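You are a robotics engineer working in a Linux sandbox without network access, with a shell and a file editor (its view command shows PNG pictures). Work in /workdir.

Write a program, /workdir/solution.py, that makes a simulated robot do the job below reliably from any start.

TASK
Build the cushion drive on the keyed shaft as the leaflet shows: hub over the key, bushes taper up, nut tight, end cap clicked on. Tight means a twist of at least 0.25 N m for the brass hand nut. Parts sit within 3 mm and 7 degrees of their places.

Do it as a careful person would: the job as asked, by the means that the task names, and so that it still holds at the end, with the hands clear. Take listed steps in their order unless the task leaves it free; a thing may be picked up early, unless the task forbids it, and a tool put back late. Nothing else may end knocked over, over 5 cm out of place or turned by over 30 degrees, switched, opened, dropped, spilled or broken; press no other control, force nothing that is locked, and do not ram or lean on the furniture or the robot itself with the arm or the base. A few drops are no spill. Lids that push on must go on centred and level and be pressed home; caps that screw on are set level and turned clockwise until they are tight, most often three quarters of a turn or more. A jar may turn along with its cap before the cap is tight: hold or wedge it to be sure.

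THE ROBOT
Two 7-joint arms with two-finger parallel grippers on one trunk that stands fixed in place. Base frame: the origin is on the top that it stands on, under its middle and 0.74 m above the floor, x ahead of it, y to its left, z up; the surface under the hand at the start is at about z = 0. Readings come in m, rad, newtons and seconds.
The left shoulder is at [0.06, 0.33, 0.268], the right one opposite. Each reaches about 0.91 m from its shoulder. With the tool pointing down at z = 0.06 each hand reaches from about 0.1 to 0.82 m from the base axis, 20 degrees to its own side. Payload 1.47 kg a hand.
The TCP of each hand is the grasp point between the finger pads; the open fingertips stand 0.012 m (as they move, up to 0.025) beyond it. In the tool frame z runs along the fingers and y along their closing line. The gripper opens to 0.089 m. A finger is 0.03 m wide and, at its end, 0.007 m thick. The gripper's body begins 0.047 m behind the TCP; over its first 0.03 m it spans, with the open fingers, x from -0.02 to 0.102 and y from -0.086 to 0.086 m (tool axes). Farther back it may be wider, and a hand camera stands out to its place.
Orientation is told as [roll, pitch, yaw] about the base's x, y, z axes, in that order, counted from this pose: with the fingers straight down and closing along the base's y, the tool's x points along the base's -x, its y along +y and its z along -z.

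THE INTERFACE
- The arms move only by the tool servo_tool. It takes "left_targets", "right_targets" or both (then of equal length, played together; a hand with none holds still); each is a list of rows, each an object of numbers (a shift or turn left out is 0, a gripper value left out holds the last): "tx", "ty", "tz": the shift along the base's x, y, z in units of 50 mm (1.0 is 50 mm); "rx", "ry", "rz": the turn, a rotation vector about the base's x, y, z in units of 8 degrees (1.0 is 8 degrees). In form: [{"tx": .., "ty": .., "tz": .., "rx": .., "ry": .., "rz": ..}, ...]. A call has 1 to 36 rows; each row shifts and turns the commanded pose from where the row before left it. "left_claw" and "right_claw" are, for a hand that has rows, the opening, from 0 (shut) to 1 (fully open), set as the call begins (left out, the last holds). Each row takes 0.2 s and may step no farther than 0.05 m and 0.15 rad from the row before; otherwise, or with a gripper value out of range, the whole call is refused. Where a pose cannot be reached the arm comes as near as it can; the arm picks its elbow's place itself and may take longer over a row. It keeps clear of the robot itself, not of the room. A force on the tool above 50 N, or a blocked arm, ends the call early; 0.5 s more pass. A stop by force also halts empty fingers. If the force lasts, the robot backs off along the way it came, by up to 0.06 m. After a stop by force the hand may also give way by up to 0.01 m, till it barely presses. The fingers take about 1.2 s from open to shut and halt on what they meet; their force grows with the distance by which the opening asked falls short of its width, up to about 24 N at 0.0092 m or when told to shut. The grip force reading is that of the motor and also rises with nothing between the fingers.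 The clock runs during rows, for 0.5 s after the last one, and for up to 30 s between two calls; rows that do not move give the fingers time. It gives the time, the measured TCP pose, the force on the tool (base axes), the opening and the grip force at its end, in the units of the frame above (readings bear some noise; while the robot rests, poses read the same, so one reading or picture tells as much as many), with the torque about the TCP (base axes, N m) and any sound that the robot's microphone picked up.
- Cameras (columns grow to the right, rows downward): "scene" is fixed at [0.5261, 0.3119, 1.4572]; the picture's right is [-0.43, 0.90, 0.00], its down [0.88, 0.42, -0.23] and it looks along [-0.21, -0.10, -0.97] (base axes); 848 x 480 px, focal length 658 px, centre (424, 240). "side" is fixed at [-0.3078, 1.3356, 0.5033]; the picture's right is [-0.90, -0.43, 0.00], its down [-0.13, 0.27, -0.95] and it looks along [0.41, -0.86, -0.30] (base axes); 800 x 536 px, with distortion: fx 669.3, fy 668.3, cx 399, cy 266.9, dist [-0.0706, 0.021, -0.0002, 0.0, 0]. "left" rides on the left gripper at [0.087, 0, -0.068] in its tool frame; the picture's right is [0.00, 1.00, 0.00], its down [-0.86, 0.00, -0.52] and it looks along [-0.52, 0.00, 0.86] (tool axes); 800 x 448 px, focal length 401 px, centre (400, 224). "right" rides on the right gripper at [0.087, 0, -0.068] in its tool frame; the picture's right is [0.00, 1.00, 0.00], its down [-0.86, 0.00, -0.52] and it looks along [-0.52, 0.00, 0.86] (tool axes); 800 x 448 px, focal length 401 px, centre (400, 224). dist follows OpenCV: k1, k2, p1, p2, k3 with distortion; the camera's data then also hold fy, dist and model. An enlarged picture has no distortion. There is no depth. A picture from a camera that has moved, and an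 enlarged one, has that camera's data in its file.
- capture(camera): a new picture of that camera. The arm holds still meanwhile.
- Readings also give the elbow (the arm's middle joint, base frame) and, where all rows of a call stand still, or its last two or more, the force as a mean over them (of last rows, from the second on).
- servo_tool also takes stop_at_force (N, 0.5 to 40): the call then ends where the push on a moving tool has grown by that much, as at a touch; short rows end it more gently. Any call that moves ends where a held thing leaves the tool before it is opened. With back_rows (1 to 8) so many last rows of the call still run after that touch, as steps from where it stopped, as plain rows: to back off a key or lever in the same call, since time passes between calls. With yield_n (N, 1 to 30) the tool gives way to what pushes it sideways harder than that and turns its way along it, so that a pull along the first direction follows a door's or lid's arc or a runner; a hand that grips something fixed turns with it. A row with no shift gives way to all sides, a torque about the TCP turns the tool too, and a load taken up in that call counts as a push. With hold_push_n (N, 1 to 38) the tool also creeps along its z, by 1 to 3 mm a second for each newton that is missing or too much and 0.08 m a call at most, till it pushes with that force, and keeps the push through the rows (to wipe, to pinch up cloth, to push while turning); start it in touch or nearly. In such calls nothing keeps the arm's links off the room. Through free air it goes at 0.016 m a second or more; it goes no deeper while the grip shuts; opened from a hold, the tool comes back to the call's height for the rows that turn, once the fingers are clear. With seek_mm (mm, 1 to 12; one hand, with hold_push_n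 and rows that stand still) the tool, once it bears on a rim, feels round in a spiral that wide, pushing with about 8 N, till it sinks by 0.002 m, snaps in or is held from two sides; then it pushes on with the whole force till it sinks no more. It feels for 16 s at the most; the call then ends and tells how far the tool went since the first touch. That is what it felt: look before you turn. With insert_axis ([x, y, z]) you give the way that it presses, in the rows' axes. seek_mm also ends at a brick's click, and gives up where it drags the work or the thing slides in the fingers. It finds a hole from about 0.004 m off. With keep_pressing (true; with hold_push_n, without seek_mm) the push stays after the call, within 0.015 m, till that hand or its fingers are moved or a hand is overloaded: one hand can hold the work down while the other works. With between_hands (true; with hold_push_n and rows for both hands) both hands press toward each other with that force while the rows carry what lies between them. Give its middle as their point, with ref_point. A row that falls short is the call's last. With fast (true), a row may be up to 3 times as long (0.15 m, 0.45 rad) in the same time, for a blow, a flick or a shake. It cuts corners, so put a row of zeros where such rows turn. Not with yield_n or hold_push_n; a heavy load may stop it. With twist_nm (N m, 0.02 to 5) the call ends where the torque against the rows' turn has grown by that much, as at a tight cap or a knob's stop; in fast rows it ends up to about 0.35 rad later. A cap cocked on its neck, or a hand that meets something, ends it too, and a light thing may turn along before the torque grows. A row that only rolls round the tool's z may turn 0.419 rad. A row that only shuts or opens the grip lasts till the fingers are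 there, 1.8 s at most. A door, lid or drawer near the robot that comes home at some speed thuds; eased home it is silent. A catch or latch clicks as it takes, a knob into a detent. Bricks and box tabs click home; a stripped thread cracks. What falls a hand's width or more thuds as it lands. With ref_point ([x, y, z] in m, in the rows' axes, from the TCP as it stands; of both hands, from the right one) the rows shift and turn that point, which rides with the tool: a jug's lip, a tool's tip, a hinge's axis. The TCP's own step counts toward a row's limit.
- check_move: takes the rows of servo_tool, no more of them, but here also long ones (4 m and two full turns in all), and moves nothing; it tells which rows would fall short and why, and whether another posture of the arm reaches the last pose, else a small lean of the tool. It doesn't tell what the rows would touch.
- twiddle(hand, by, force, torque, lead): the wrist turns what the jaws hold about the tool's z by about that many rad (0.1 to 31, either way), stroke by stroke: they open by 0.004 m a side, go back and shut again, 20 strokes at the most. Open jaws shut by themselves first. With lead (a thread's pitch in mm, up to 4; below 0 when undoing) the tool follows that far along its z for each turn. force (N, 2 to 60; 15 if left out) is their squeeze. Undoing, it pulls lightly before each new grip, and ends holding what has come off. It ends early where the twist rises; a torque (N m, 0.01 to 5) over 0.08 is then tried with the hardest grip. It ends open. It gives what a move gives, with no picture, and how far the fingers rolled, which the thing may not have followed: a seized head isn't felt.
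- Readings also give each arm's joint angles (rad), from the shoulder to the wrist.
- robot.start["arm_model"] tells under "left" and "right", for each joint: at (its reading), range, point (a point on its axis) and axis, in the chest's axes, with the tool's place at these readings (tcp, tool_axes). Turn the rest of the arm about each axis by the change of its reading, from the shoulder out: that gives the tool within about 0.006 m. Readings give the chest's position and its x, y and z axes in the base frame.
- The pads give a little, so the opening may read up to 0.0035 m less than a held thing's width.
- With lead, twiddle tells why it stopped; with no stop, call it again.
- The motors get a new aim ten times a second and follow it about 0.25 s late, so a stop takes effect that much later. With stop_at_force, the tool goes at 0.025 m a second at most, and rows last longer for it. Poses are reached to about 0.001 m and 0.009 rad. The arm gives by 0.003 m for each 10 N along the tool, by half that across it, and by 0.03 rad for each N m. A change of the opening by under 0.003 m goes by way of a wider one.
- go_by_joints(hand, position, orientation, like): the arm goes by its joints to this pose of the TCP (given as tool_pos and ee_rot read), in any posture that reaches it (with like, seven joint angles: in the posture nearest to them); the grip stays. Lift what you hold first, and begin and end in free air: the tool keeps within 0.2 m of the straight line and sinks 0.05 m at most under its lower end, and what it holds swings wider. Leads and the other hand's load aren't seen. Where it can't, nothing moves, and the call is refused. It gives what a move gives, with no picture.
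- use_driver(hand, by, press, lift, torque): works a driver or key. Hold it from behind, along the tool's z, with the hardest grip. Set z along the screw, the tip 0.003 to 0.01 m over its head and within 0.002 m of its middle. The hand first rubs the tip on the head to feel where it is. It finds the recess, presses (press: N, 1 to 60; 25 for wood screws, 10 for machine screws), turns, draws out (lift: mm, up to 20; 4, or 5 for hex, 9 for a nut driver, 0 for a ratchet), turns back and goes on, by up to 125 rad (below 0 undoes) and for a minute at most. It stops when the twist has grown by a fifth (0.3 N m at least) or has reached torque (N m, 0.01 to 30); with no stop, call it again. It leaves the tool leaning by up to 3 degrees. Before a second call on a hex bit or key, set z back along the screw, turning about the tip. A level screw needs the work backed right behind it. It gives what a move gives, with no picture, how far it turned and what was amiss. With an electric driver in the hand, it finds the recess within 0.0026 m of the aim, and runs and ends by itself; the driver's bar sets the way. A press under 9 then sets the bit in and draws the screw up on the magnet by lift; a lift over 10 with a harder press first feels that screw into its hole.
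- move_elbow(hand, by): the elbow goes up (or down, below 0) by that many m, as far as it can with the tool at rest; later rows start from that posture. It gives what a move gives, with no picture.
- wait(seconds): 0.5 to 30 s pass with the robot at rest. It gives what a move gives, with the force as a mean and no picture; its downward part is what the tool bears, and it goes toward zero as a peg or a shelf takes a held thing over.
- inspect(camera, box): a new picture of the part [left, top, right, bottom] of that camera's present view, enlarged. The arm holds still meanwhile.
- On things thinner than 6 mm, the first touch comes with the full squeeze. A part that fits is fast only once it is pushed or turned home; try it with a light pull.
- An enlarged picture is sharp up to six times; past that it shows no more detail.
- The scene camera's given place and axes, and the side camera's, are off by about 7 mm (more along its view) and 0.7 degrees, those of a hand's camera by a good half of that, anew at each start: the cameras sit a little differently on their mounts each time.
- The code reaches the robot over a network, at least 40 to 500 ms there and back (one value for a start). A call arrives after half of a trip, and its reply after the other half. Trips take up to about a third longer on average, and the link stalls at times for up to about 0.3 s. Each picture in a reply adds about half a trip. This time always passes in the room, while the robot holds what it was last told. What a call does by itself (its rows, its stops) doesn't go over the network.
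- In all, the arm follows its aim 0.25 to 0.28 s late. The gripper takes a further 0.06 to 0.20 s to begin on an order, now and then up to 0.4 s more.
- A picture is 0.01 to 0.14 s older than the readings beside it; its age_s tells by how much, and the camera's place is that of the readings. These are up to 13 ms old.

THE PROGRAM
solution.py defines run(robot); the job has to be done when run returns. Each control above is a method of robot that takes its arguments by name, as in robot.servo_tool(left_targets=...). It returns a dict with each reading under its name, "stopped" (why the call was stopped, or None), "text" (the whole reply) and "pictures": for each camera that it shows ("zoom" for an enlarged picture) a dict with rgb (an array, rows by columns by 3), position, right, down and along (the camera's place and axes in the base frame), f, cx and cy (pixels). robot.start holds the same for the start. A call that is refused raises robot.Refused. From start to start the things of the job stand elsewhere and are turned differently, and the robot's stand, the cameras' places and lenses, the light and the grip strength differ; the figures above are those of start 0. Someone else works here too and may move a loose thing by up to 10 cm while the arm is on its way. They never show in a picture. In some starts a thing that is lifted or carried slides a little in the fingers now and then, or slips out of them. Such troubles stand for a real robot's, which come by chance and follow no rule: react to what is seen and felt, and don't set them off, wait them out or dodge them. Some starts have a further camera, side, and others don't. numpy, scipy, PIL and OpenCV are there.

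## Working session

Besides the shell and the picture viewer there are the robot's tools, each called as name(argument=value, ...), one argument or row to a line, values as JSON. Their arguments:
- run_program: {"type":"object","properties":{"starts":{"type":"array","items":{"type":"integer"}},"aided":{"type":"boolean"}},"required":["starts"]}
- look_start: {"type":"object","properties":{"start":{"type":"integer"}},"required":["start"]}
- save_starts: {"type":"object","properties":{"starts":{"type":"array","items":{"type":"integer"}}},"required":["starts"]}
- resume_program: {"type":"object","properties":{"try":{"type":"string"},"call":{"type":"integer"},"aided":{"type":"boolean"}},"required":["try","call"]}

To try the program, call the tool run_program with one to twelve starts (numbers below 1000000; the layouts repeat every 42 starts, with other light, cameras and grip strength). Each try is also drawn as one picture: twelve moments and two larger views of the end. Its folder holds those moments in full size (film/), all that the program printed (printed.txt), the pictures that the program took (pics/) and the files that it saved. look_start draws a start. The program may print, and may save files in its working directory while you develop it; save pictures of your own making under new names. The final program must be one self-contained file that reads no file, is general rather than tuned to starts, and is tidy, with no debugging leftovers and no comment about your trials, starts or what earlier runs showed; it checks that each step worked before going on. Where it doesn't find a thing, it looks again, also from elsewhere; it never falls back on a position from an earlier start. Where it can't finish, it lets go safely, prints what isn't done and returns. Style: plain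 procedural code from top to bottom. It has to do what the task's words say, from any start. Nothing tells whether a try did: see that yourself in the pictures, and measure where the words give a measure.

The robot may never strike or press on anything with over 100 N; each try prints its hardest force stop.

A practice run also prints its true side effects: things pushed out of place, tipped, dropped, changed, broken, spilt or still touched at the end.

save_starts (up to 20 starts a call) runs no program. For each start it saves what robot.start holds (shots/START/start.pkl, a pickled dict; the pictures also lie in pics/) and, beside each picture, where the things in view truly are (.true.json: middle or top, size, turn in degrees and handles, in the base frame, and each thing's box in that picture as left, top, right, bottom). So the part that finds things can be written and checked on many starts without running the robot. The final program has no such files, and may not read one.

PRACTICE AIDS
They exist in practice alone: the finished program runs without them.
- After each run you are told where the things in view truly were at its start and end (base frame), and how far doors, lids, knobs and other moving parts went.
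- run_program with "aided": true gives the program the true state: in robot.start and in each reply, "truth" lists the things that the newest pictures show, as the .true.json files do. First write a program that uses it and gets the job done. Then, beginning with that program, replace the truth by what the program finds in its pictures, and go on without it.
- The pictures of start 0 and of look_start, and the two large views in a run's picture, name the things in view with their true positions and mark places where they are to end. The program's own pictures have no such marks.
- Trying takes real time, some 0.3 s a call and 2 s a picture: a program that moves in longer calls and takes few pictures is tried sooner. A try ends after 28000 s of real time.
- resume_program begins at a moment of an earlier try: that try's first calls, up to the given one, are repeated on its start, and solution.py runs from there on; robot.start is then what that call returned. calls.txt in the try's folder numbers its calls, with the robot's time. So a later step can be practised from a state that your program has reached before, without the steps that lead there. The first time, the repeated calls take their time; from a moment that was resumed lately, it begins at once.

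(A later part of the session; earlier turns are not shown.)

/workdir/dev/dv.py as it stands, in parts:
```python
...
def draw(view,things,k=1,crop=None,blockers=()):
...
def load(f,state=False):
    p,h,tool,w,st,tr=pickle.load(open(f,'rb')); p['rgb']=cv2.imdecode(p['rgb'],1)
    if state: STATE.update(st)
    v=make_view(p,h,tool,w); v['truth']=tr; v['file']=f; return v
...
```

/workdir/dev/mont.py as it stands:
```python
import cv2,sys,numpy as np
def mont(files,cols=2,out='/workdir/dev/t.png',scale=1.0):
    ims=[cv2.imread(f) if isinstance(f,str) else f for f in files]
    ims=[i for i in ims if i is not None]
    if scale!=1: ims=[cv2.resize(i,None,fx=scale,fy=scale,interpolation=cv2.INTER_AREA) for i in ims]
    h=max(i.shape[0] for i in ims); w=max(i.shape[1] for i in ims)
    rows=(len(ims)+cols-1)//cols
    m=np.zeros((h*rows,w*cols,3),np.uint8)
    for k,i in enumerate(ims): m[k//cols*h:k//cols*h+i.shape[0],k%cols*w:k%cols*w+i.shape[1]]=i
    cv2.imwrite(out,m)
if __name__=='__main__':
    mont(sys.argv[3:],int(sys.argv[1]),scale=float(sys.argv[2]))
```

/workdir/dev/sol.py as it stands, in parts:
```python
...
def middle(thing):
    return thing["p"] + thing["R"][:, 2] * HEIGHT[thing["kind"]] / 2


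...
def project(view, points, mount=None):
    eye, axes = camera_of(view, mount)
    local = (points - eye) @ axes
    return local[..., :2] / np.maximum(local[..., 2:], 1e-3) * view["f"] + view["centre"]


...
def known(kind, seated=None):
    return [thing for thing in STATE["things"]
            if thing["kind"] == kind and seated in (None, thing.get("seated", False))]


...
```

```bash
cd /workdir/dev; cat src/40_arm.py src/50_plan.py
```

```text
# ---------------------------------------------------------------- moving

DOWN, AT_ZERO = np.diag([1.0, -1.0, -1.0]), np.diag([-1.0, 1.0, -1.0])
CAMERA = np.array([0.087, 0.0, -0.068])
OPEN, SAFE_HEIGHT = 0.089, 0.21
OTHER = {"left": "right", "right": "left"}
OUTWARD = {"left": 1, "right": -1}


def call(name, **arguments):
    """Use one of the robot's controls and keep its readings."""
    reply = getattr(STATE["robot"], name)(**arguments)
    if "left_tool_pos" in reply:
        STATE["reading"] = reply
    return reply


def reading(hand, name):
    return np.array(STATE["reading"][f"{hand}_{name}"])


def tool_pose(hand):
    return reading(hand, "tool_pos"), Rotation.from_euler("xyz", reading(hand, "ee_rot")).as_matrix() @ AT_ZERO


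def tool_axes(yaw, pitch=0.0):
    """Fingers down, the camera's side toward a heading, pitched about the closing line."""
    return turn(UP * yaw) @ turn([0, pitch, 0]) @ DOWN


def raised(pose, by=0.0, least=0.0):
    place = pose[0] + UP * by
    return place + UP * max(least - place[2], 0), pose[1]


def backed(pose, by):
    return pose[0] - pose[1][:, 2] * by, pose[1]


def look(hand):
    picture = call("capture", camera=hand)["pictures"][hand]
    return make_view(picture, hand, tool_pose(hand), reading(hand, "width"))


def forward(hand, joints):
    """Tool places and axes, joint points and joint axes for rows of joint angles."""
    model, chest = STATE["robot"].start["arm_model"][hand], np.array(STATE["reading"]["chest position"])
    rotation, shift, points, axes = np.tile(np.eye(3), (len(joints), 1, 1)), chest, [], []
    for angle, point, axis in zip((joints - model["at"]).T, np.array(model["point"]), unit(np.array(model["axis"]))):
        points.append(rotation @ point + shift)
        axes.append(rotation @ axis)
        rotation = rotation @ turn(angle[:, None] * axis)
        shift = points[-1] - rotation @ point
    return (rotation @ model["tcp"] + shift, rotation @ np.array(model["tool_axes"]).T,
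            np.stack(points, 1), np.stack(axes, 1))


def inverse(hand, places, axes, near=None):
    """Elbow-up joint angles for rows of tool poses, and how far each stays inside the joints' ranges."""
    low, high = np.array(STATE["robot"].start["arm_model"][hand]["range"]).T
    joints = np.tile([0, -0.2, 0, 1.4, 0, 1.6, 0] if near is None else near, (len(places), 1))
    if near is None:
        senses = np.sign(forward(hand, joints[:1])[3][0, :, 2])
        bearing = heading(places - 0.27 * axes[:, :, 2] - SHOULDER[hand])
        joints[:, 0] = senses[0] * bearing
        joints[:, 6] = senses[6] * wrap(heading(np.cross(UP, axes[:, :, 1])) - bearing)
    ease = np.array([1, 1, 0.3, 1, 1, 1, 1])
    for _ in range(25):
        now, now_axes, points, spins = forward(hand, joints)
        error = np.hstack([places - now, 0.3 * turn_between(now_axes, axes)])
        if abs(error).max() < 1e-4:
            break
        slopes = np.concatenate([np.cross(spins, now[:, None] - points), 0.3 * spins], 2) * ease[:, None]
        damped = slopes.transpose(0, 2, 1) @ slopes + 1e-3 * np.eye(6)
        step = (slopes @ np.linalg.solve(damped, error[..., None]))[..., 0] * ease
        joints = np.clip(joints + step / np.maximum(abs(step).max(1, keepdims=True) / 0.4, 1), low, high)
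    room = np.minimum(joints - low, high - joints).min(1)
    return joints, np.where(abs(error).max(1) < 0.001, room, -1.0)


def joints_for(hand, pose, near=None):
    joints, room = inverse(hand, pose[0][None], pose[1][None], near)
    return joints[0] if room[0] >= 0 else None


def box_points(low, high, spacing):
    """Points on the faces of a box."""
    ticks = [np.linspace(a, b, 1 + int(np.ceil((b - a) / spacing))) for a, b in zip(low, high)]
    points = np.stack(np.meshgrid(*ticks), -1).reshape(-1, 3)
    return points[box_distance(points, low, high) > -1e-9]


def finger_points(width):
    return np.vstack([box_points(*box, spacing * MM) for box, spacing in zip(finger_boxes(width), (5, 7, 10, 12) * 2)])


BODY_POINTS = np.vstack([box_points(*box, spacing * MM) for box, spacing in zip(BODY, (10, 25, 14, 14, 16, 34))])


def hand_points(*widths):
    """Points on the hand in the tool frame, with the fingers at each of these openings."""
    return np.vstack([BODY_POINTS] + [finger_points(width) for width in widths])


def bounds(thing):
    """The low and the high corner of a box round a thing, in the base frame."""
    kind = thing["kind"]
    ends = [corners(*BOXES[kind])] if kind in BOXES else []
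    if kind in OUTLINE:
        ends.append(corners([-RADIUS[kind], -RADIUS[kind], 0], [RADIUS[kind], RADIUS[kind], HEIGHT[kind]]))
    ends = np.vstack(ends) @ thing["R"].T + thing["p"]
    return ends.min(0), ends.max(0)


def clearance(points, places, axes, things):
    """For rows of tool poses: the least distance of points on the tool from the things and the bench top."""
    points = points @ axes.transpose(0, 2, 1) + places[:, None]
    gap = points[..., 2].min(1) + 0.002
    points = points.reshape(-1, 3)
    for thing in things:
        low, high = bounds(thing)
        near = np.nonzero(np.all((points > low - 0.03) & (points < high + 0.03), axis=1))[0]
        np.minimum.at(gap, near * len(gap) // len(points), distance_to(thing, points[near]))
    return gap


def settle(hand, goal):
    """Note where the arm is now aimed; tells whether it got to the goal."""
    place, axes = tool_pose(hand)
    arrived = np.linalg.norm(place - goal[0]) < 0.004 and np.linalg.norm(turn_between(axes, goal[1])) < 0.025
    STATE["aim"][hand] = goal if arrived and not STATE["reading"]["stopped"] else (place, axes)
    return arrived


def rows_through(hand, poses, speed):
    """Rows of the servo that lead straight from pose to pose."""
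    (place, axes), rows = STATE["aim"][hand], []
    for goal, goal_axes in poses:
        shift, spin = goal - place, turn_between(axes, goal_axes)
        count = int(np.ceil(max(np.linalg.norm(shift) / (0.2 * speed), np.linalg.norm(spin) / 0.14, 1)))
        row = np.r_[shift / 0.05, np.degrees(spin) / 8] / count
        rows += [dict(zip(("tx", "ty", "tz", "rx", "ry", "rz"), row.tolist()))] * count
        place, axes = goal, goal_axes
    return rows


def within_reach(hand, pose):
    """Whether the arm would get from here to a pose, give or take a little."""
    text = call("check_move", **{hand + "_targets": rows_through(hand, [pose], 0.2)})["text"]
    return all(float(metres) < 0.0025 for metres in re.findall(r"short by ([\d.]+) m", text))


def move(hand, poses, speed=0.2, width=None, **options):
    """Move the tool straight from pose to pose; tells whether it got to the last."""
    rows = rows_through(hand, poses, speed)
    if width is not None:
        options[hand + "_claw"] = float(min(width / OPEN, 1))
    for first in range(0, len(rows), 36):
        if call("servo_tool", **{hand + "_targets": rows[first:first + 36]}, **options)["stopped"]:
            break
    return settle(hand, poses[-1])


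def set_fingers(hand, width):
    move(hand, [STATE["aim"][hand]], width=width)
    return reading(hand, "width")


def swing(hand, goal, points, things, lowest, margin):
    """The lowest clear way by the joints from over here to over a goal: its poses and last joint angles."""
    for height in np.arange(lowest, 0.4, 0.02):
        ends = [raised(pose, least=height) for pose in (tool_pose(hand), goal)]
        first, last = joints_for(hand, ends[0], reading(hand, "joint angles")), joints_for(hand, ends[1])
        if first is not None and last is not None:
            count = 2 + int(max(abs(last - first)[:6].max() / 0.05, abs(last - first)[6] / 0.13))
            places, axes, _, _ = forward(hand, np.linspace(first, last, count))
            gaps = clearance(points, places, axes, things)
            near_ends = [0.7 * gaps[end] + 0.1 * np.linalg.norm(places - places[end], axis=1) for end in (0, -1)]
            if np.all(gaps > np.minimum(margin, np.minimum(*near_ends))):
                return [ends[0], *zip(places[1:-1], axes[1:-1]), ends[1]], last
    return None, None


def go_by_joints(hand, pose, joints):
    angles = Rotation.from_matrix(pose[1] @ AT_ZERO).as_euler("xyz")
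    try:
        call("go_by_joints", hand=hand, position=pose[0].tolist(), orientation=angles.tolist(), like=joints.tolist())
    except STATE["robot"].Refused:
        return False
    arrived = settle(hand, pose)
    STATE["aim"][hand] = tool_pose(hand)
    return arrived


def travel(hand, pose, width=OPEN):
    """Bring an empty hand to a pose, over all that stands on the bench; the other hand makes way."""
    if STATE["parked"][OTHER[hand]] is False:
        park(OTHER[hand])
    STATE["parked"][hand] = False
    way, joints = swing(hand, pose, hand_points(width), STATE["things"], SAFE_HEIGHT, 0.03)
    if way is None:
        return False
    if way[0][0][2] > reading(hand, "tool_pos")[2] + 0.005:
        move(hand, [way[0]])
    if not go_by_joints(hand, way[-1], joints) and not move(hand, way):
        return False
    if way[-1][0][2] > pose[0][2] + 0.001 or abs(reading(hand, "width") - width) > 0.004:
        return move(hand, [pose], width=width)
    return True


def park(hand):
    """Swing an arm out to its own side."""
    STATE["parked"][OTHER[hand]], other = True, STATE["parked"][OTHER[hand]]
    bearing = OUTWARD[hand] * np.pi / 2
    arrived = travel(hand, (SHOULDER[hand] + level(bearing) * 0.44 + UP * 0.42, tool_axes(bearing)))
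    STATE["parked"].update({hand: arrived, OTHER[hand]: other})
    return arrived


# ---------------------------------------------------------------- planning

# The face by which a part is held: its radius and its lowest and highest point, in mm.
FACE = {"hub": (17, 33, 46), "pin": (6, 12, 34.3), "bush": (11, 1, 17), "sleeve": (21, 26, 37),
        "pulley": (26.9, 23.5, 32), "washer": (26, 0.5, 7.5), "spacer": (15.9, 2, 16.5), "nut": (19.6, 6, 18),
        "cap": (9.5, 1, 13.5)}
# The turn after which a part fits its place again; parts not named fit at any turn.
PERIOD = {"hub": 360, "pulley": 60}
YAWS = np.arange(0, 360, 15)
YAW_TURNS = turn(np.radians(YAWS)[:, None] * UP)
STEEPEST = np.radians(62)
# The arms keep their hands this far from the axes of their stands.
STAND_ROOM = 0.086


def nearer_hand(point):
    return "left" if point[1] > 0 else "right"


def grip_width(kind):
    return 2 * FACE[kind][0] * MM


def holds_of(kind):
    """For each pitch of the tool against a part: the tool's axes, its places in the part's frame and their costs."""
    if kind not in STATE["holds"]:
        _, low, high = np.array(FACE[kind]) * MM
        line = np.linspace(low, high, 50)[:, None] * UP
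        tip, fingers = tip_reach(grip_width(kind)), hand_points(grip_width(kind) + 0.003)
        fingers = fingers[(fingers[:, 1] >= 0) & (fingers[:, 2] > -0.07)]
        tips = grid(0.024, 0.0015, [[0.55, 0, 0], UP]) + UP * (low + high) / 2
        STATE["holds"][kind] = []
        for pitch in np.radians(np.arange(-180, 180, 10)):
            axes = tool_axes(0, pitch)
            local, places = (line - tips[:, None]) @ axes, tips - axes[:, 2] * tip
            touch = (abs(local[..., 0]) < 0.014) & (local[..., 2] < -0.0005) & (local[..., 2] > -0.03)
            length = touch.mean(1) * (high - low)
            enough = min(0.014, high - low)
            fits = length > 0.45 * enough
            fits[fits] = distance_to(make_thing(kind, [0, 0, 0]), fingers @ axes.T + places[fits, None]).min(1) > 0.0011
            costs = 4 * np.maximum(1 - length / enough, 0) ** 2 + length / 0.1 + abs(tips[:, 0]) / 0.02
            STATE["holds"][kind].append((axes, places[fits], costs[fits]))
    return STATE["holds"][kind]


def squared_up(part):
    """A round part with its frame turned so that y lies level."""
    axis = part["R"][:, 2]
    if part["kind"] in PERIOD:
        return part
    if abs(axis[2]) > 0.9999:
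        axis = part["p"] - SHOULDER[nearer_hand(part["p"])]
    return {**part, "R": turn(UP * heading(axis)) @ turn([0, tilt_of(part), 0])}


def likely_holds(part, seat, coaxial):
    """A few holds at each pitch that keep the fingers off the ground at both ends: (least cost, cost, place, axes)."""
    holds, pad = [], corners(*finger_boxes(grip_width(part["kind"]))[0])
    for axes, places, costs in holds_of(part["kind"]):
        pads, leans, room = pad @ axes.T + places[:, None], [], 1.0
        for thing in (part, seat):
            ups = thing["R"][2] @ YAW_TURNS
            up = ups[(ups @ axes[:, 2]).argmin()]
            leans.append(np.arccos(np.clip(-up @ axes[:, 2], -1, 1)))
            room = np.minimum(room, (pads @ up).min(1) - (EDGES[part["kind"]][:, :3] @ up).min())
        fits = (room > 0.0012) & ((abs(places[:, 0]) < 1e-4) & (axes[2, 2] < -0.999) | (not coaxial))
        if max(leans) < STEEPEST and fits.any():
            costs = np.where(fits, costs + np.maximum(1 - room / 0.004, 0), np.inf)
            choices = {(costs + places @ (axes[:, 2] * shallow)).argmin() 
                       for shallow in (0, 130, [400, 0, 0], [1500, 0, 0], 500 * UP)}
            holds += [(costs[i] + sum(leans), costs[i], places[i], axes) for i in choices]
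    return sorted(holds, key=lambda hold: hold[0])


def rate_poses(parts, hold, widths, things, wanted):
    """The tool's poses round parts for one hold, with a cost that is endless where the hand doesn't fit."""
    frames = np.vstack([part["R"] @ YAW_TURNS for part in parts])
    places = frames @ hold[0] + np.repeat([part["p"] for part in parts], len(YAWS), 0)
    axes = frames @ hold[1]
    lean = np.arccos(np.clip(-axes[:, 2, 2], -1, 1))
    gaps = np.where((lean < STEEPEST) & (abs(axes[:, 2, 1]) < 0.1), 1.0, 0.0)
    opened = hand_points(widths[-1])
    for foot in SHOULDER.values():
        if np.linalg.norm(parts[0]["p"] - foot) < 0.25:
            away = np.linalg.norm((opened @ axes.transpose(0, 2, 1) + places[:, None] - foot)[..., :2], axis=2)
            gaps *= away.min(1) > STAND_ROOM
    for points, back in ((finger_points(widths[-1]), 0), (hand_points(*widths), 0), (opened, 0.03)):
        fits = gaps > 0.001
        if fits.any():
            gaps[fits] = np.minimum(gaps[fits], clearance(points - UP * back, places[fits], axes[fits], things))
    return places, axes, np.where(gaps > 0.001, lean + 2 * np.maximum(1 - gaps / wanted, 0) ** 2, np.inf)


def rate_reach(hand, places, axes, costs, banned):
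    """Add how hard the poses are for an arm to reach; gives the wrist's angles too."""
    costs, wrist = costs.copy(), np.zeros(len(costs))
    for bad_hand, (place, bad_axes) in banned:
        if bad_hand == hand:
            costs[(np.linalg.norm(places - place, axis=1) < 0.03) & (np.sum(axes * bad_axes, (1, 2)) > 2.9)] = np.inf
    reach = np.linalg.norm((places - 0.27 * axes[:, :, 2] - SHOULDER[hand])[:, :2], axis=1)
    fits = np.isfinite(costs) & (reach > 0.13) & (reach < 0.68)
    costs[~fits] = np.inf
    if fits.any():
        joints, room = inverse(hand, places[fits], axes[fits])
        points = forward(hand, joints)[2]
        links = np.concatenate([np.linspace(points[:, 3], points[:, 4], 10), np.linspace(points[:, 5], places[fits], 6)])
        pole = known("pole")[0]
        clear = ((np.linalg.norm(((links - pole["p"]) @ pole["R"])[..., :2], axis=2).min(0) > 0.11)
                 & (np.linalg.norm((links - SHOULDER[OTHER[hand]])[..., :2], axis=2).min(0) > 0.21)
                 & (room > 0.02))
        costs[fits] += (np.where(clear, 0.04 / np.maximum(room, 0.02), np.inf) + 0.3 * abs(joints[:, 4])
                        + 10 * np.maximum(0.2 - reach[fits], 0) + 4 * np.maximum(reach[fits] - 0.5, 0))
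        wrist[fits] = joints[:, 6]
    return costs, wrist


def plan_transfer(part, seats, banned=(), coaxial=False):
    """Choose hand, pose and opening for taking a part to one of the seats; None where there is no way."""
    width, others, part = grip_width(part["kind"]), all_but(part), squared_up(part)
    matched = np.tile((YAWS[:, None] - YAWS) % PERIOD.get(part["kind"], 15) == 0, len(seats))
    openings = [(0, [width, width + 0.014]), (0.6, [width, width + 0.007]), (0.8, np.linspace(width, OPEN, 7))]
    best = {"cost": np.inf}
    for least, hold_cost, *hold in likely_holds(part, seats[0], coaxial):
        if 1.3 * least + 0.4 > best["cost"]:
            break
        puts, put_costs = None, {}
        for extra, widths in openings:
            if least + extra + 0.4 > best["cost"]:
                break
            picks = rate_poses([part], hold, widths, others, 0.007)
            for hand in SHOULDER:
                pick_cost, pick_wrist = rate_reach(hand, *picks, banned)
                if hold_cost + extra + pick_cost.min() >= best["cost"]:
                    continue
                puts = puts or rate_poses(seats, hold, [width, width + 0.006], others, 0.004)
                put_cost, put_wrist = put_costs[hand] = put_costs.get(hand) or rate_reach(hand, *puts, banned)
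                costs = np.where(matched, pick_cost[:, None] + put_cost, np.inf) + hold_cost + extra
                costs += 0.15 * abs(pick_wrist[:, None] - put_wrist) + 0.3 * STATE["parked"][hand]
                i, j = np.unravel_index(costs.argmin(), costs.shape)
                if costs[i, j] < best["cost"]:
                    best = {"cost": costs[i, j], "hand": hand, "opening": widths[-1], "seats": seats,
                            "pick": (picks[0][i], picks[1][i])}
    return best if "hand" in best else None


def plan_put(hand, part, seats, banned):
    """The best seat for the part in a hand and the tool's pose there; None where there is none."""
    (place, axes), width, frame = tool_pose(hand), grip_width(part["kind"]), part["R"]
    if part["kind"] not in PERIOD:
        frame = frame @ turn(UP * (heading(axes[:, 1] @ frame) + np.pi / 2))
    puts = rate_poses(seats, ((place - part["p"]) @ frame, frame.T @ axes), [width, width + 0.006], all_but(part), 0.004)
    costs, wrist = rate_reach(hand, *puts, banned)
    costs += np.where(np.tile(YAWS % PERIOD.get(part["kind"], 15), len(seats)), np.inf, 0)
    best = (costs + 0.15 * abs(wrist - reading(hand, "joint angles")[6])).argmin()
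    return (seats[best // len(YAWS)], (puts[0][best], puts[1][best])) if np.isfinite(costs[best]) else None


def resting_places(part, tilt):
    """Roomy places on the bench, within easy reach, for setting a part down at a tilt."""
    spots = grid(0.42, 0.02) + [0.3, 0, 0]
    spots = spots[abs(spots[:, 0] - 0.33) < 0.14]
    room = np.min([distance_to(thing, spots + UP * 0.01) for thing in all_but(part)], axis=0)
    places = []
    for foot in SHOULDER.values():
        awkward = np.maximum(abs(np.linalg.norm(spots - foot, axis=1) - 0.38) - 0.06, 0)
        spot = spots[(np.minimum(room, 0.09) - awkward - 0.03 * np.linalg.norm(spots - part["p"], axis=1)).argmax()]
        sides = np.radians([-120, -90, -60, 60, 90, 120] if 0 < tilt < np.pi else [0])
        places += [resting(part["kind"], spot, tilt, heading(spot - foot) + side) for side in sides]
    return places
```

```bash
cd /workdir/dev; cat src/70_handle.py hooks.py p_first.py odd.py lg.sh dv.py build.sh
```

```text
# ---------------------------------------------------------------- handling

# The height of each part's foot when it sits home, in the leaflet's order.
SEAT = {"hub": 0.0277, "pin": 0.0283, "bush": 0.0395, "sleeve": 0.0357, "pulley": 0.0397, "washer": 0.0742,
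        "spacer": 0.0822, "nut": 0.0992, "cap": 0.118}
# The height of the first thing that a pin or a bush meets on the way there.
ENTRY = {"pin": 0.0357, "bush": 0.0638}


def seats_for(kind):
    """The free places of the drive for a kind of part."""
    base = (known("hub", True) if kind in ("pin", "bush", "pulley") else known("shaft"))[0]
    spots = level(HOLE_ANGLES) * HOLE_CIRCLE @ base["R"].T if kind in ENTRY else np.zeros((1, 3))
    axes = turn(UP * heading(base["R"][:, 0])) if kind in PERIOD else np.eye(3)
    seats = [make_thing(kind, (base["p"] + spot) * [1, 1, 0] + UP * SEAT[kind], axes) for spot in spots]
    return [{**seat, "seated": True} for seat in seats
            if all(np.linalg.norm(seat["p"] - part["p"]) > 0.015 for part in known(kind, True))]


def carried(part, before, after):
    """Where a held part is after the tool has gone from one pose to another."""
    rotation = after[1] @ before[1].T
    return {**part, "p": after[0] + rotation @ (part["p"] - before[0]), "R": rotation @ part["R"]}


def aligned(tool, part, seat):
    """The tool's pose that brings the held part to a seat by the smallest turn."""
    rotation = Rotation.align_vectors(seat["R"][:, 2], part["R"][:, 2])[0].as_matrix()
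    if part["kind"] in PERIOD:
        twist = heading(seat["R"][:, 0]) - heading(rotation @ part["R"][:, 0])
        rotation = turn(UP * wrap(twist, np.radians(PERIOD[part["kind"]]))) @ rotation
    return seat["p"] + rotation @ (tool[0] - part["p"]), rotation @ tool[1]


def holding(hand, part):
    return -0.005 < reading(hand, "width") - grip_width(part["kind"]) < 0.002


def move_with(hand, part, poses, **options):
    """Move a hand with the part in it; tells whether both got there."""
    before = tool_pose(hand)
    arrived = move(hand, poses, **options)
    part.update(carried(part, before, tool_pose(hand)))
    return arrived and holding(hand, part)


def inspect_part(hand, part):
    """Measure a part from close by; tells whether it is there."""
    views, kind = [look(hand)], part["kind"]
    if abs(part["R"][2, 2]) > 0.999:
        seen = fit_standing(views, kind, middle(part) * [1, 1, 0], all_but(part))
    else:
        blockers = things_near(all_but(part), part["p"])
        seen = polish(views, sweep(views, part, grid(0.003, 0.0005), blockers), ON_BENCH, blockers)
    part.update(face_the_key(views, seen) if kind == "hub" else seen)
    return seen["merit"] > 0.3


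def choose_plan(part, banned, aside=False):
    """A plan straight to the drive, or else to a place on the bench where the part is easier to take."""
    plan = None if aside else plan_transfer(part, seats_for(part["kind"]), banned, part["kind"] == "nut")
    for tilt in (0, np.radians(97 if part["kind"] == "pin" else 90), np.pi):
        plan = plan or plan_transfer(part, resting_places(part, tilt), banned)
    return plan


def in_the_way(part, banned):
    """A loose neighbour without which the part could be taken."""
    things = STATE["things"]
    loose = [thing for thing in things_near(all_but(part), part["p"], 0.2)
             if thing["kind"] in COUNT and not thing.get("seated")]
    for other in sorted(loose, key=lambda thing: np.linalg.norm(thing["p"] - part["p"])):
        STATE["things"] = all_but(other)
        plan, STATE["things"] = choose_plan(part, banned), things
        if plan:
            return other
    return None


def approach(part, aside):
    """Plan, go over the part and measure it, till the plan stands; None where there is none for now."""
    banned = []
    for _ in range(10):
        plan = choose_plan(part, banned, aside)
        if plan is None:
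            other = not aside and in_the_way(part, banned)
            return transfer(other, aside=True) if other else None
        hand, pick, before = plan["hand"], plan["pick"], dict(part)
        if travel(hand, backed(pick, 0.07), plan["opening"]):
            if not inspect_part(hand, part):
                STATE["decoys"] += [middle(part)] * int(before["merit"] < 0.5)
                return forget(part)
            plan["pick"] = aligned(pick, before, part)
            if np.linalg.norm(plan["pick"][0] - pick[0]) > 0.004 or np.sum(plan["pick"][1] * pick[1]) < 2.99:
                continue
            if within_reach(hand, plan["pick"]):
                return plan
        banned.append((hand, pick))
    return None


def grasp(plan, part):
    """Close the fingers on a part and lift it; tells whether they hold it."""
    hand, pick = plan["hand"], plan["pick"]
    move(hand, [backed(pick, 0.02)], speed=0.1)
    if move(hand, [pick], stop_at_force=6):
        set_fingers(hand, 0)
        if holding(hand, part):
            place, axes = tool_pose(hand)
            across = axes[:, 1]
            part["R"] = turn(np.cross(across, part["R"][:, 2]) * (across @ part["R"][:, 2])) @ part["R"]
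            part["p"] = part["p"] + across * ((place - middle(part)) @ across)
            lifted = raised(pick, 0.012 * (plan["opening"] < OPEN))
            move_with(hand, part, [lifted, backed(lifted, 0.04)], speed=0.1)
            return True
    set_fingers(hand, plan["opening"])
    move(hand, [backed(pick, 0.07)], speed=0.1)
    return False


def carry(hand, part, goal):
    """Carry the held part low and slowly to a pose of the tool; tells whether it got there."""
    place, axes = tool_pose(hand)
    skin = (EDGES[part["kind"]][::3, :3] @ part["R"].T + part["p"] - place) @ axes
    points = np.vstack([hand_points(grip_width(part["kind"])), skin])
    lowest = place[2] + 0.04 - (points @ axes.T + place)[:, 2].min()
    way, _ = swing(hand, goal, points, all_but(part), lowest, 0.015)
    return way is not None and move_with(hand, part, [*way, goal], speed=0.15)


def measure_held(view, part):
    """Measure how a part lies in the fingers."""
    play = np.array([0.001, 0.0003, 0.0007, 0.003, 0.02, 0.02])
    part.update(refine([view], part, play, axes=view["tool"][1], widths=(4, 3, 2, 1.5, 1)))
    part["merit"] = merit([view], part)


def measure_hub(view, held):
    """Measure the seated hub's place and turn once more."""
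    for hub in known("hub", True):
        blockers = [thing for thing in things_near(all_but(hub), hub["p"]) if thing is not held] + [held]
        hub.update(refine([view], hub, np.array([0.0002, 0.0002, 0, 0, 0, 0.03]), blockers, widths=(3, 2, 1.5, 1)))


def entry_over(seat):
    """How far over its seat a part has to be to pass freely."""
    return ENTRY.get(seat["kind"], HEIGHT["shaft"]) - seat["p"][2] if seat.get("seated") else 0.01


def insert(hand, part, seat):
    """Lower the held part onto its seat; tells whether it sits home."""
    goal = aligned(tool_pose(hand), part, seat)
    move_with(hand, part, [raised(goal, entry_over(seat) + 0.003)], speed=0.05)
    move_with(hand, part, [raised(goal, -0.003)], stop_at_force=8)
    if holding(hand, part) and part["p"][2] > seat["p"][2] + 0.0025:
        move_with(hand, part, [STATE["aim"][hand]], hold_push_n=15, seek_mm=3, insert_axis=[0, 0, -1])
    return holding(hand, part) and part["p"][2] < seat["p"][2] + 0.0025


def release(hand, part):
    set_fingers(hand, grip_width(part["kind"]) + 0.006)
    move(hand, [raised(STATE["aim"][hand], 0.075)], speed=0.1)


def deliver(hand, part, seats):
    """Bring the held part to one of the seats and leave it there; tells whether that worked."""
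    banned = []
    for _ in range(4):
        choice = holding(hand, part) and plan_put(hand, part, seats, banned)
        if not choice:
            break
        seat, put = choice
        if not carry(hand, part, raised(put, entry_over(seat) + 0.012)):
            banned.append((hand, put))
            continue
        view = look(hand)
        measure_held(view, part)
        if seat.get("seated") and part["kind"] in ("pin", "bush", "pulley"):
            measure_hub(view, part)
            seat = min(seats_for(part["kind"]), key=lambda other: np.linalg.norm(other["p"] - seat["p"]))
        if seat.get("seated") and part["kind"] in ("nut", "cap"):
            raise RuntimeError("nut")
        if insert(hand, part, seat):
            release(hand, part)
            part.update(seat, merit=0.4)
            return True
        move_with(hand, part, [raised(put, entry_over(seat) + 0.012)], speed=0.05)
    return False


def check_seated(hand, part):
    """Look whether a part sits where it was put."""
    blockers = things_near(all_but(part), part["p"])
    seen = polish([look(hand)], part, np.array([0.0005, 0.0005, 0, 0, 0, 0.05]), blockers)
    if seen["merit"] > 0.25:
        part.update(seen)
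    else:
        forget(part)


def next_part(kind):
    """The loose part to take next: awkward ones first, while there is room on the hub, then the nearest."""
    if not known(kind, False):
        find_again(kind, STATE["last seen"])
    foot = SHOULDER["right" if STATE["parked"]["left"] else "left"]
    return min(known(kind, False), default=None, key=lambda part: (
        tilt_of(part) < 0.1, np.linalg.norm(part["p"] - SHOULDER[nearer_hand(part["p"])]) > 0.17,
        np.linalg.norm(part["p"] - foot)))


def transfer(part, aside=False):
    """Make one attempt to bring a part to the drive, or to set it aside."""
    plan = approach(part, aside)
    if not plan or not grasp(plan, part):
        return
    hand = plan["hand"]
    if deliver(hand, part, plan["seats"]):
        if part.get("seated"):
            check_seated(hand, part)
    elif not holding(hand, part):
        forget(part)
    elif not deliver(hand, part, resting_places(part, 0)):
        raise RuntimeError(f"the {part['kind']} could not be put down")


def begin(robot):
    STATE.update(robot=robot, reading=robot.start, holds={}, decoys=[], parked={"left": False, "right": False})
    STATE["aim"] = {hand: tool_pose(hand) for hand in SHOULDER}
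    STATE["last seen"] = np.array([0.3, 0, 0])
    STATE["things"] = [make_thing("stand", foot) for foot in SHOULDER.values()]
    STATE["things"] += [make_thing("post", [0, 0, 0]), make_thing("pole", [-0.012, 0, 0.11], turn([0, -0.22, 0]))]


# ---- dev hooks
import pickle as _pk, time as _tm
np.set_printoptions(precision=4, suppress=True, linewidth=170)
_call, _look, _move, _gbj = call, look, move, go_by_joints
DEV = {"n": 0, "log": None, "t0": _tm.time()}
def log(*a):
    if DEV["log"] is None: DEV["log"] = open("log.txt", "w")
    print(f"[{DEV['n']} {STATE['reading']['clock']:.0f}]", *a, file=DEV["log"], flush=True)
def snapshot():
    return {k: STATE[k] for k in STATE if k not in ("robot", "holds", "views", "reading")}
def call(name, **a):
    DEV["n"] += 1
    try: r = _call(name, **a)
    except STATE["robot"].Refused as e:
        DEV["n"] -= 1; log("REFUSED", name, e); raise
    DEV["reply"] = r
    if r.get("truth"): DEV["truth"] = r["truth"]
    if name == "check_move":
        if "every" not in r["text"]: log(r["text"])
        return r
    if name not in ("servo_tool", "go_by_joints", "capture", "inspect"): log(name, a, r["text"].split("clock")[0][-600:], r.get("stopped"))
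    odd = [(k, v) for k, v in r.items() if k not in STATE["robot"].start and k not in ("pictures", "text", "truth", "stopped") and "joints allow" not in k and "mean" not in k and "age" not in k and k != "taken"]
    if odd or r.get("stopped"): log("   ", name, "stopped:", (r.get("stopped") or "").split("; the commanded")[0], [o for o in odd if not o[0].startswith("stopped")])
    return r
def look(hand):
    v = _look(hand)
    p = dict(DEV["reply"]["pictures"][hand]); p["rgb"] = cv2.imencode(".png", p["rgb"])[1]
    _pk.dump((p, hand, v["tool"], v["width"], snapshot(), DEV["reply"].get("truth")), open(f"v{DEV['n']:04d}.pkl", "wb"))
    log("look", hand)
    return v
def _report(what, hand, goal, ok, extra=""):
    p, R = tool_pose(hand)
    log(what, hand, goal[0].round(3), "ok" if ok else "SHORT", "err", ((p - goal[0]) * 1000).round(1), (turn_between(goal[1], R) * 1000).round(), "F", reading(hand, "force"), "w", reading(hand, "width"), extra)
def move(hand, poses, *a, **k):
    ok = _move(hand, poses, *a, **k); _report("move", hand, poses[-1], ok, k or ""); return ok
def go_by_joints(hand, pose, joints):
    ok = _gbj(hand, pose, joints); _report("gbj", hand, pose, ok, "dq %.2f" % abs(reading(hand, "joint angles") - joints).max()); return ok
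def show(t):
    return t and f"{t['kind']} {(t['p']*1000).round(1)} tilt {np.degrees(np.arccos(np.clip(t['R'][2,2],-1,1))):.1f} hd {np.degrees(heading(t['R'][:,2])):.0f} yaw {np.degrees(heading(t['R'][:,0])):.1f} m {t.get('merit',0):.2f}"
def true_near(part):
    NAME = {'small steel hub':'hub','drive pin':'pin','red rubber bush':'bush','bronze bearing sleeve':'sleeve','blue pulley':'pulley','thick steel washer':'washer'}
    c = [x for x in DEV.get("truth", []) if NAME.get(x["name"], x["name"].split()[-1]) == part["kind"]]
    x = min(c, key=lambda x: np.linalg.norm(x["centre"] - middle(part)), default=None)
    return x and f"| true off {((x['centre'] - middle(part)) * 1000).round(1)} tilt {x['tilt']} yaw {x['yaw']}"
def spy(name, after):
    f = globals()[name]
    def g(*a, **k):
        t0 = _tm.time(); pre = [dict(x) if isinstance(x, dict) else x for x in a]
        r = f(*a, **k); log(f"<{name} {_tm.time() - t0:.1f}s>", after(r, a, pre)); return r
    globals()[name] = g
def _held(r, a, pre):
    R = a[0]["tool"][1]
    return f"shift(tool) {((middle(a[1]) - middle(pre[1])) @ R * 1000).round(2)} turn {np.degrees(turn_between(pre[1]['R'], a[1]['R']) @ R).round(1)} {show(a[1])} {true_near(a[1])}"
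_lean = lambda pose: round(np.degrees(np.arccos(-pose[1][2,2].clip(-1,1))))
spy("plan_transfer", lambda r, a, pre: r and f"{a[0]['kind']} {r['hand']} cost {r['cost']:.2f} open {r['opening']:.3f} lean {_lean(r['pick'])} pick {r['pick'][0]} to {'drive' if r['seats'][0].get('seated') else show(r['seats'][0])}")
spy("plan_put", lambda r, a, pre: r and f"lean {_lean(r[1])} seat {r[0]['p']}")
spy("find_again", lambda r, a, pre: [show(t) for t in known(a[0], False)])
spy("check_seated", lambda r, a, pre: f"{any(t is a[1] for t in STATE['things'])} {show(a[1])} {true_near(a[1])}")
spy("inspect_part", lambda r, a, pre: f"{r} {show(a[1])} moved {((a[1]['p'] - pre[1]['p']) * 1000).round(1)} {true_near(a[1])}")
spy("measure_held", _held)
spy("measure_hub", lambda r, a, pre: show(known("hub")[0]))
spy("insert", lambda r, a, pre: f"{r} off seat {((a[1]['p'] - a[2]['p']) * 1000).round(1)}")
spy("study_bench", lambda r, a, pre: "\n   ".join([str(STATE["mount"])] + [show(t) for t in STATE["things"][4:]]))
def checkpoint(tag=""):
    log("CHECKPOINT", tag); _pk.dump(snapshot(), open(f"s{DEV['n']:04d}.pkl", "wb"))
def restore(robot, blob, n):
    import base64, zlib
    begin(robot); STATE.update(_pk.loads(zlib.decompress(base64.b64decode(blob)))); DEV["n"] = n


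def run(robot):
    begin(robot)
    study_bench()
    try:
        for kind in SEAT:
            for _ in range(COUNT[kind] + 3):
                if len(known(kind, True)) < COUNT[kind]:
                    checkpoint(kind)
                    part = next_part(kind)
                    if part: transfer(part)
            if len(known(kind, True)) < COUNT[kind]:
                raise RuntimeError("gave up")
    except RuntimeError as e:
        print("stopped at", kind, e); checkpoint("stop")
    print(STATE["reading"]["clock"], _tm.time() - DEV["t0"])
import sys,re,glob,collections
import numpy as np
run=sys.argv[1]; S=sys.argv[2:] or [d.split('start')[1] for d in sorted(glob.glob(f'/workdir/runs/{run}_start*'))]
for s in S:
    print('==',s); st=collections.defaultdict(list); kind=''
    for l in open(f'/workdir/runs/{run}_start{s}/log.txt'):
        l=re.sub(r' +',' ',l.rstrip()).replace('[ ','[').replace(' ]',']'); l=re.sub(r'0000000\d*','',l)
        if 'CHECKPOINT' in l: kind=l.split()[-1]
        m=re.search(r' m ([\d.]+)',l); show=False
        for tag,lo in (('<inspect_part',.42),('<measure_held',.33),('<check_seated',.33)):
            if tag in l and m:
                st[tag[1:4]+' '+kind].append(float(m[1])); show|=float(m[1])<lo
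        t=re.search(r'true off \[([^\]]*)\]',l)
        if t and abs(np.array(t[1].split(),float)).max()>2: show=True
        t=re.search(r'shift\(tool\) \[([^\]]*)\] turn \[([^\]]*)\]',l)
        if t and (abs(np.array(t[1].split(),float)).max()>1.6 or abs(np.array(t[2].split(),float)).max()>3): show=True
        t=re.search(r'off seat \[([^\]]*)\]',l)
        if t: st['z '+kind].append(float(t[1].split()[2]))
        t=re.search(r'cost ([\d.]+)',l)
        if t and (float(t[1])>4 or 'to drive' not in l): show=True
        if re.search(r'False|None$|None |seek|REFUSED|find_again|fall short|twiddle|sound|NOTE',l) and 'stopped: None []' not in l: show=True
        if 'stopped: ' in l and 'as much as was asked' not in l: show=True
        if 'SHORT' in l and 'stop_at_force' not in l: show=True
        if show: print(' ',kind,l[:200])
    if '-v' in sys.argv[0:1] or len(S)<5: print('  ',' '.join(f'{k} {min(v):.2g}..{max(v):.2g};' for k,v in sorted(st.items()) if not k.startswith('ins')))
#!/bin/bash
# lg.sh run start from to : log lines between call numbers
awk -v a=${3:-0} -v b=${4:-99999} '{if (match($0,/^\[[0-9]+/)) n=substr($0,2,RLENGTH-1)+0; if(n>=a&&n<=b) print}' /workdir/runs/$1_start$2/log.txt | sed -e 's/  */ /g' -e 's/\[ /[/g' -e 's/ \]/]/g' -e 's/0000000[0-9]*//g' -e 's/stop_at_force/saf/' | cut -c1-${W:-190}
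import sys; sys.path.insert(0,'/workdir/dev')
import pickle,numpy as np,cv2,time,glob
from sol import *
import sol
from mont import mont
np.set_printoptions(precision=4,suppress=True,linewidth=170)
def oldview(pic,r,h):
    return make_view(pic,h,(np.array(r[h+'_tool_pos']),Rotation.from_euler('xyz',r[h+'_ee_rot']).as_matrix()@np.diag([-1.,1,-1])),r[h+'_width'])
def draw(view,things,k=1,crop=None,blockers=()):
    im=view['rgb'][:,:,::-1].copy(); o=np.zeros(2)
    if crop is not None:
        c=project(view,middle(things[0]) if things[0]['kind'] in HEIGHT else things[0]['p']); o=np.round(c-crop).astype(int)
        im=cv2.warpAffine(im,np.float32([[1,0,-o[0]],[0,1,-o[1]]]),(2*crop,2*crop))
    im=cv2.resize(im,None,fx=k,fy=k,interpolation=cv2.INTER_CUBIC)
    for t in things:
        _,px,_=visible_edges(view,t,blockers)
        for u in (px-o+.5)*k-.5: cv2.circle(im,tuple(np.round(u*8).astype(int).tolist()),6 if k>1 else 3,(0,255,0),-1,cv2.LINE_AA,3)
    return im
def load(f,state=False):
    p,h,tool,w,st,tr=pickle.load(open(f,'rb')); p['rgb']=cv2.imdecode(p['rgb'],1)
    if state: STATE.update(st)
    v=make_view(p,h,tool,w); v['truth']=tr; v['file']=f; return v
NAME={'small steel hub':'hub','drive pin':'pin','red rubber bush':'bush','bronze bearing sleeve':'sleeve','blue pulley':'pulley','thick steel washer':'washer'}
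def tilt(t): return np.degrees(np.arccos(np.clip(t['R'][2,2],-1,1)))
def show(t):
    return t and f"{t['kind']} {(t['p']*1000).round(1)} tilt {tilt(t):.1f} hd {np.degrees(heading(t['R'][:,2])):.0f} yaw {np.degrees(heading(t['R'][:,0])):.1f} m {t.get('merit',0):.2f}"
#!/bin/bash
cd /workdir; cat dev/src/*.py > dev/sol.py
if [ "$1" = final ]; then cp dev/sol.py solution.py; elif [ -n "$1" ]; then cat dev/sol.py dev/hooks.py $1 > solution.py; fi
```

View /workdir/start0/pics/000_scene.png

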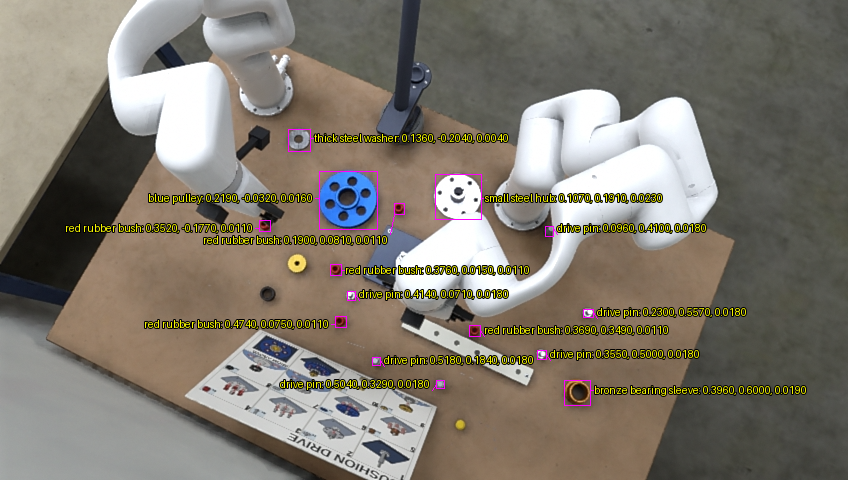

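```bash
cd /workdir; ls runs/013_start5 | tail -12; tail -5 runs/013_start5/calls.txt | cut -c1-250; dev/lg.sh 013 5 322 345; ls -la runs/013_start5/s0340.pkl
```

```text
v0279.pkl
v0283.pkl
v0290.pkl
v0295.pkl
v0301.pkl
v0308.pkl
v0313.pkl
v0317.pkl
v0324.pkl
v0329.pkl
v0333.pkl
v0340.pkl
336 616.1 s servo_tool
337 618.0 s servo_tool
338 619.4 s servo_tool
339 624.8 s servo_tool
340 625.1 s capture
[322 593] move right [0.375 -0.177 0.081] ok err [-0.3 -0.7 -0.7] [2. -2. 1.] F [0.7 0.8 0.] w 0.0318 {'speed': 0.1}
[322 593] <plan_put 0.3s> lean 0 seat [0.2502 0. 0.0822]
[323 598] move right [0.25 -0. 0.169] ok err [0.1 -0.2 -0.7] [0. -1. -0.] F [0.1 0.3 -1.5] w 0.0318 {'speed': 0.15}
[324 598] look right
[324 598] <measure_held 0.1s> shift(tool) [-0.87 0.12 1.44] turn [0. -0.5 0.] spacer [249.6 -0.7 138.3] tilt 0.4 hd 30 yaw 33.8 m 0.49 None
[325 600] move right [0.25 0. 0.162] ok err [0. -0.4 -0.5] [6. 3. -2.] F [-0.1 -0.6 -0.7] w 0.0318 {'speed': 0.05}
[326 603] servo_tool stopped: stopped in row 2 (right hand): the force on the tool changed by as much as was asked []
[326 603] move right [0.25 0. 0.109] ok err [0.1 -0.1 1.9] [6. 3. -2.] F [-0.9 -0.2 1.3] w 0.0318 {'saf': 8}
[326 603] <insert 6.4s> True off seat [0. 0.1 -1.1]
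[327 604] move right [0.251 0. 0.111] ok err [0. 0. -0.1] [0. 0. 0.] F [0.4 -0.1 1.] w 0.0377 {'width': 0.0378}
[328 605] move right [0.251 0. 0.186] ok err [0.3 -1. 0.2] [-3. -2. -0.] F [0.2 0.1 0.3] w 0.0377 {'speed': 0.1}
[329 605] look right
[329 605] <check_seated 1.8s> True spacer [250.5 -0.2 82.2] tilt 0.0 hd 46 yaw -0.0 m 0.55 None
[329 605] CHECKPOINT nut
[329 605] <plan_transfer 1.3s> nut right cost 0.25 open 0.053 lean 0 pick [0.4702 -0.2728 0.0285] to drive
[330 608] move right [0.251 -0.001 0.21] ok err [0.1 -1.4 0.5] [0. -1. 2.] F [0. 0.4 -0.7] w 0.0377 
[331 610] gbj right [0.47 -0.273 0.21] ok err [-0.4 0.7 0.] [1. 2. 2.] F [0.3 -0.1 -0.9] w 0.0377 dq 0.00
[332 612] move right [0.47 -0.273 0.098] ok err [-0.1 -1. -1.1] [-3. -1. -4.] F [0.2 0.8 -0.7] w 0.0527 {'width': 0.0532}
[333 612] look right
[333 612] <inspect_part 1.8s> True nut [471.3 -272.6 0.] tilt 0.0 hd -19 yaw 0.0 m 0.70 moved [1.2 0.2 0.] None
[335 615] move right [0.471 -0.273 0.048] ok err [0.1 -0.2 -0.7] [-2. 1. -4.] F [-0.1 0. 0.2] w 0.0527 {'speed': 0.1}
[336 616] move right [0.471 -0.273 0.028] ok err [0.4 -0.2 -1.1] [-3. -1. -4.] F [0.1 -1.1 -0.2] w 0.0527 {'saf': 6}
[337 618] move right [0.471 -0.273 0.028] ok err [0.4 -0.3 -0.9] [-3. -1. -4.] F [-0.9 -0.6 -0.4] w 0.0398 {'width': 0}
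[338 619] move right [0.471 -0.273 0.08] ok err [0.7 -1. 0.1] [-2. 1. -4.] F [0.9 0.4 -1.] w 0.0398 {'speed': 0.1}
[338 619] <plan_put 0.2s> lean 0 seat [0.2502 0. 0.0992]
[339 625] move right [0.251 0. 0.168] ok err [0.5 0.1 -0.4] [5. 1. 0.] F [0.3 -0.1 -0.9] w 0.0398 {'speed': 0.15}
[340 625] look right
[340 625] <measure_held 0.1s> shift(tool) [0.19 0.33 0.35] turn [0. -0.3 0.] nut [251. 0. 139.6] tilt 0.3 hd -33 yaw 52.3 m 0.66 None
[340 625] CHECKPOINT stop
-rw-r--r-- 1 agent agent 5671 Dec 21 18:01 runs/013_start5/s0340.pkl
```

```bash
cd /workdir/dev; cat > tnut0.py <<'E'
from dv import *
ims=[]
for n in (333,340,329):
    v=load(f'/workdir/runs/013_start5/v{n:04d}.pkl',True)
    nut=known('nut')[0] if n!=329 else known('spacer')[0]
    ims.append(draw(v,[nut],k=4,crop=90)); 
    c=project(v,middle(nut)); o=np.round(c-90).astype(int)
    im=cv2.warpAffine(v['rgb'][:,:,::-1],np.float32([[1,0,-o[0]],[0,1,-o[1]]]),(180,180)); ims.append(cv2.resize(im,None,fx=4,fy=4,interpolation=cv2.INTER_CUBIC))
im=np.vstack([np.hstack(ims[0::2]),np.hstack(ims[1::2])])
cv2.imwrite('t.png',cv2.resize(im,None,fx=.7,fy=.7,interpolation=cv2.INTER_AREA))
E
python3 tnut0.py; ls /workdir/runs/007_start0 | head -60
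```

```text
bush1.pkl
bush1.png
bush2.pkl
bush2.png
calls.txt
cap1.pkl
cap1.png
cap2.pkl
cap2.png
film
film.png
grip180_0.25.pkl
grip180_0.25.png
grip180_0.55.pkl
grip180_0.55.png
grip180_0.pkl
grip180_0.png
grip180_1.pkl
grip180_1.png
grip90_0.25.pkl
grip90_0.25.png
grip90_0.55.pkl
grip90_0.55.png
grip90_0.pkl
grip90_0.png
grip90_1.pkl
grip90_1.png
hub2.pkl
hub2.png
nut1.pkl
nut1.png
nut2.pkl
nut2.png
own180_0.25.pkl
own180_0.25.png
own180_0.55.pkl
own180_0.55.png
own180_0.pkl
own180_0.png
own180_1.pkl
own180_1.png
own90_0.25.pkl
own90_0.25.png
own90_0.55.pkl
own90_0.55.png
own90_0.pkl
own90_0.png
own90_1.pkl
own90_1.png
pics
pin1.pkl
pin1.png
pin2.pkl
pin2.png
printed.txt
pulley1.pkl
pulley1.png
pulley2.pkl
pulley2.png
shaft0.pkl
```

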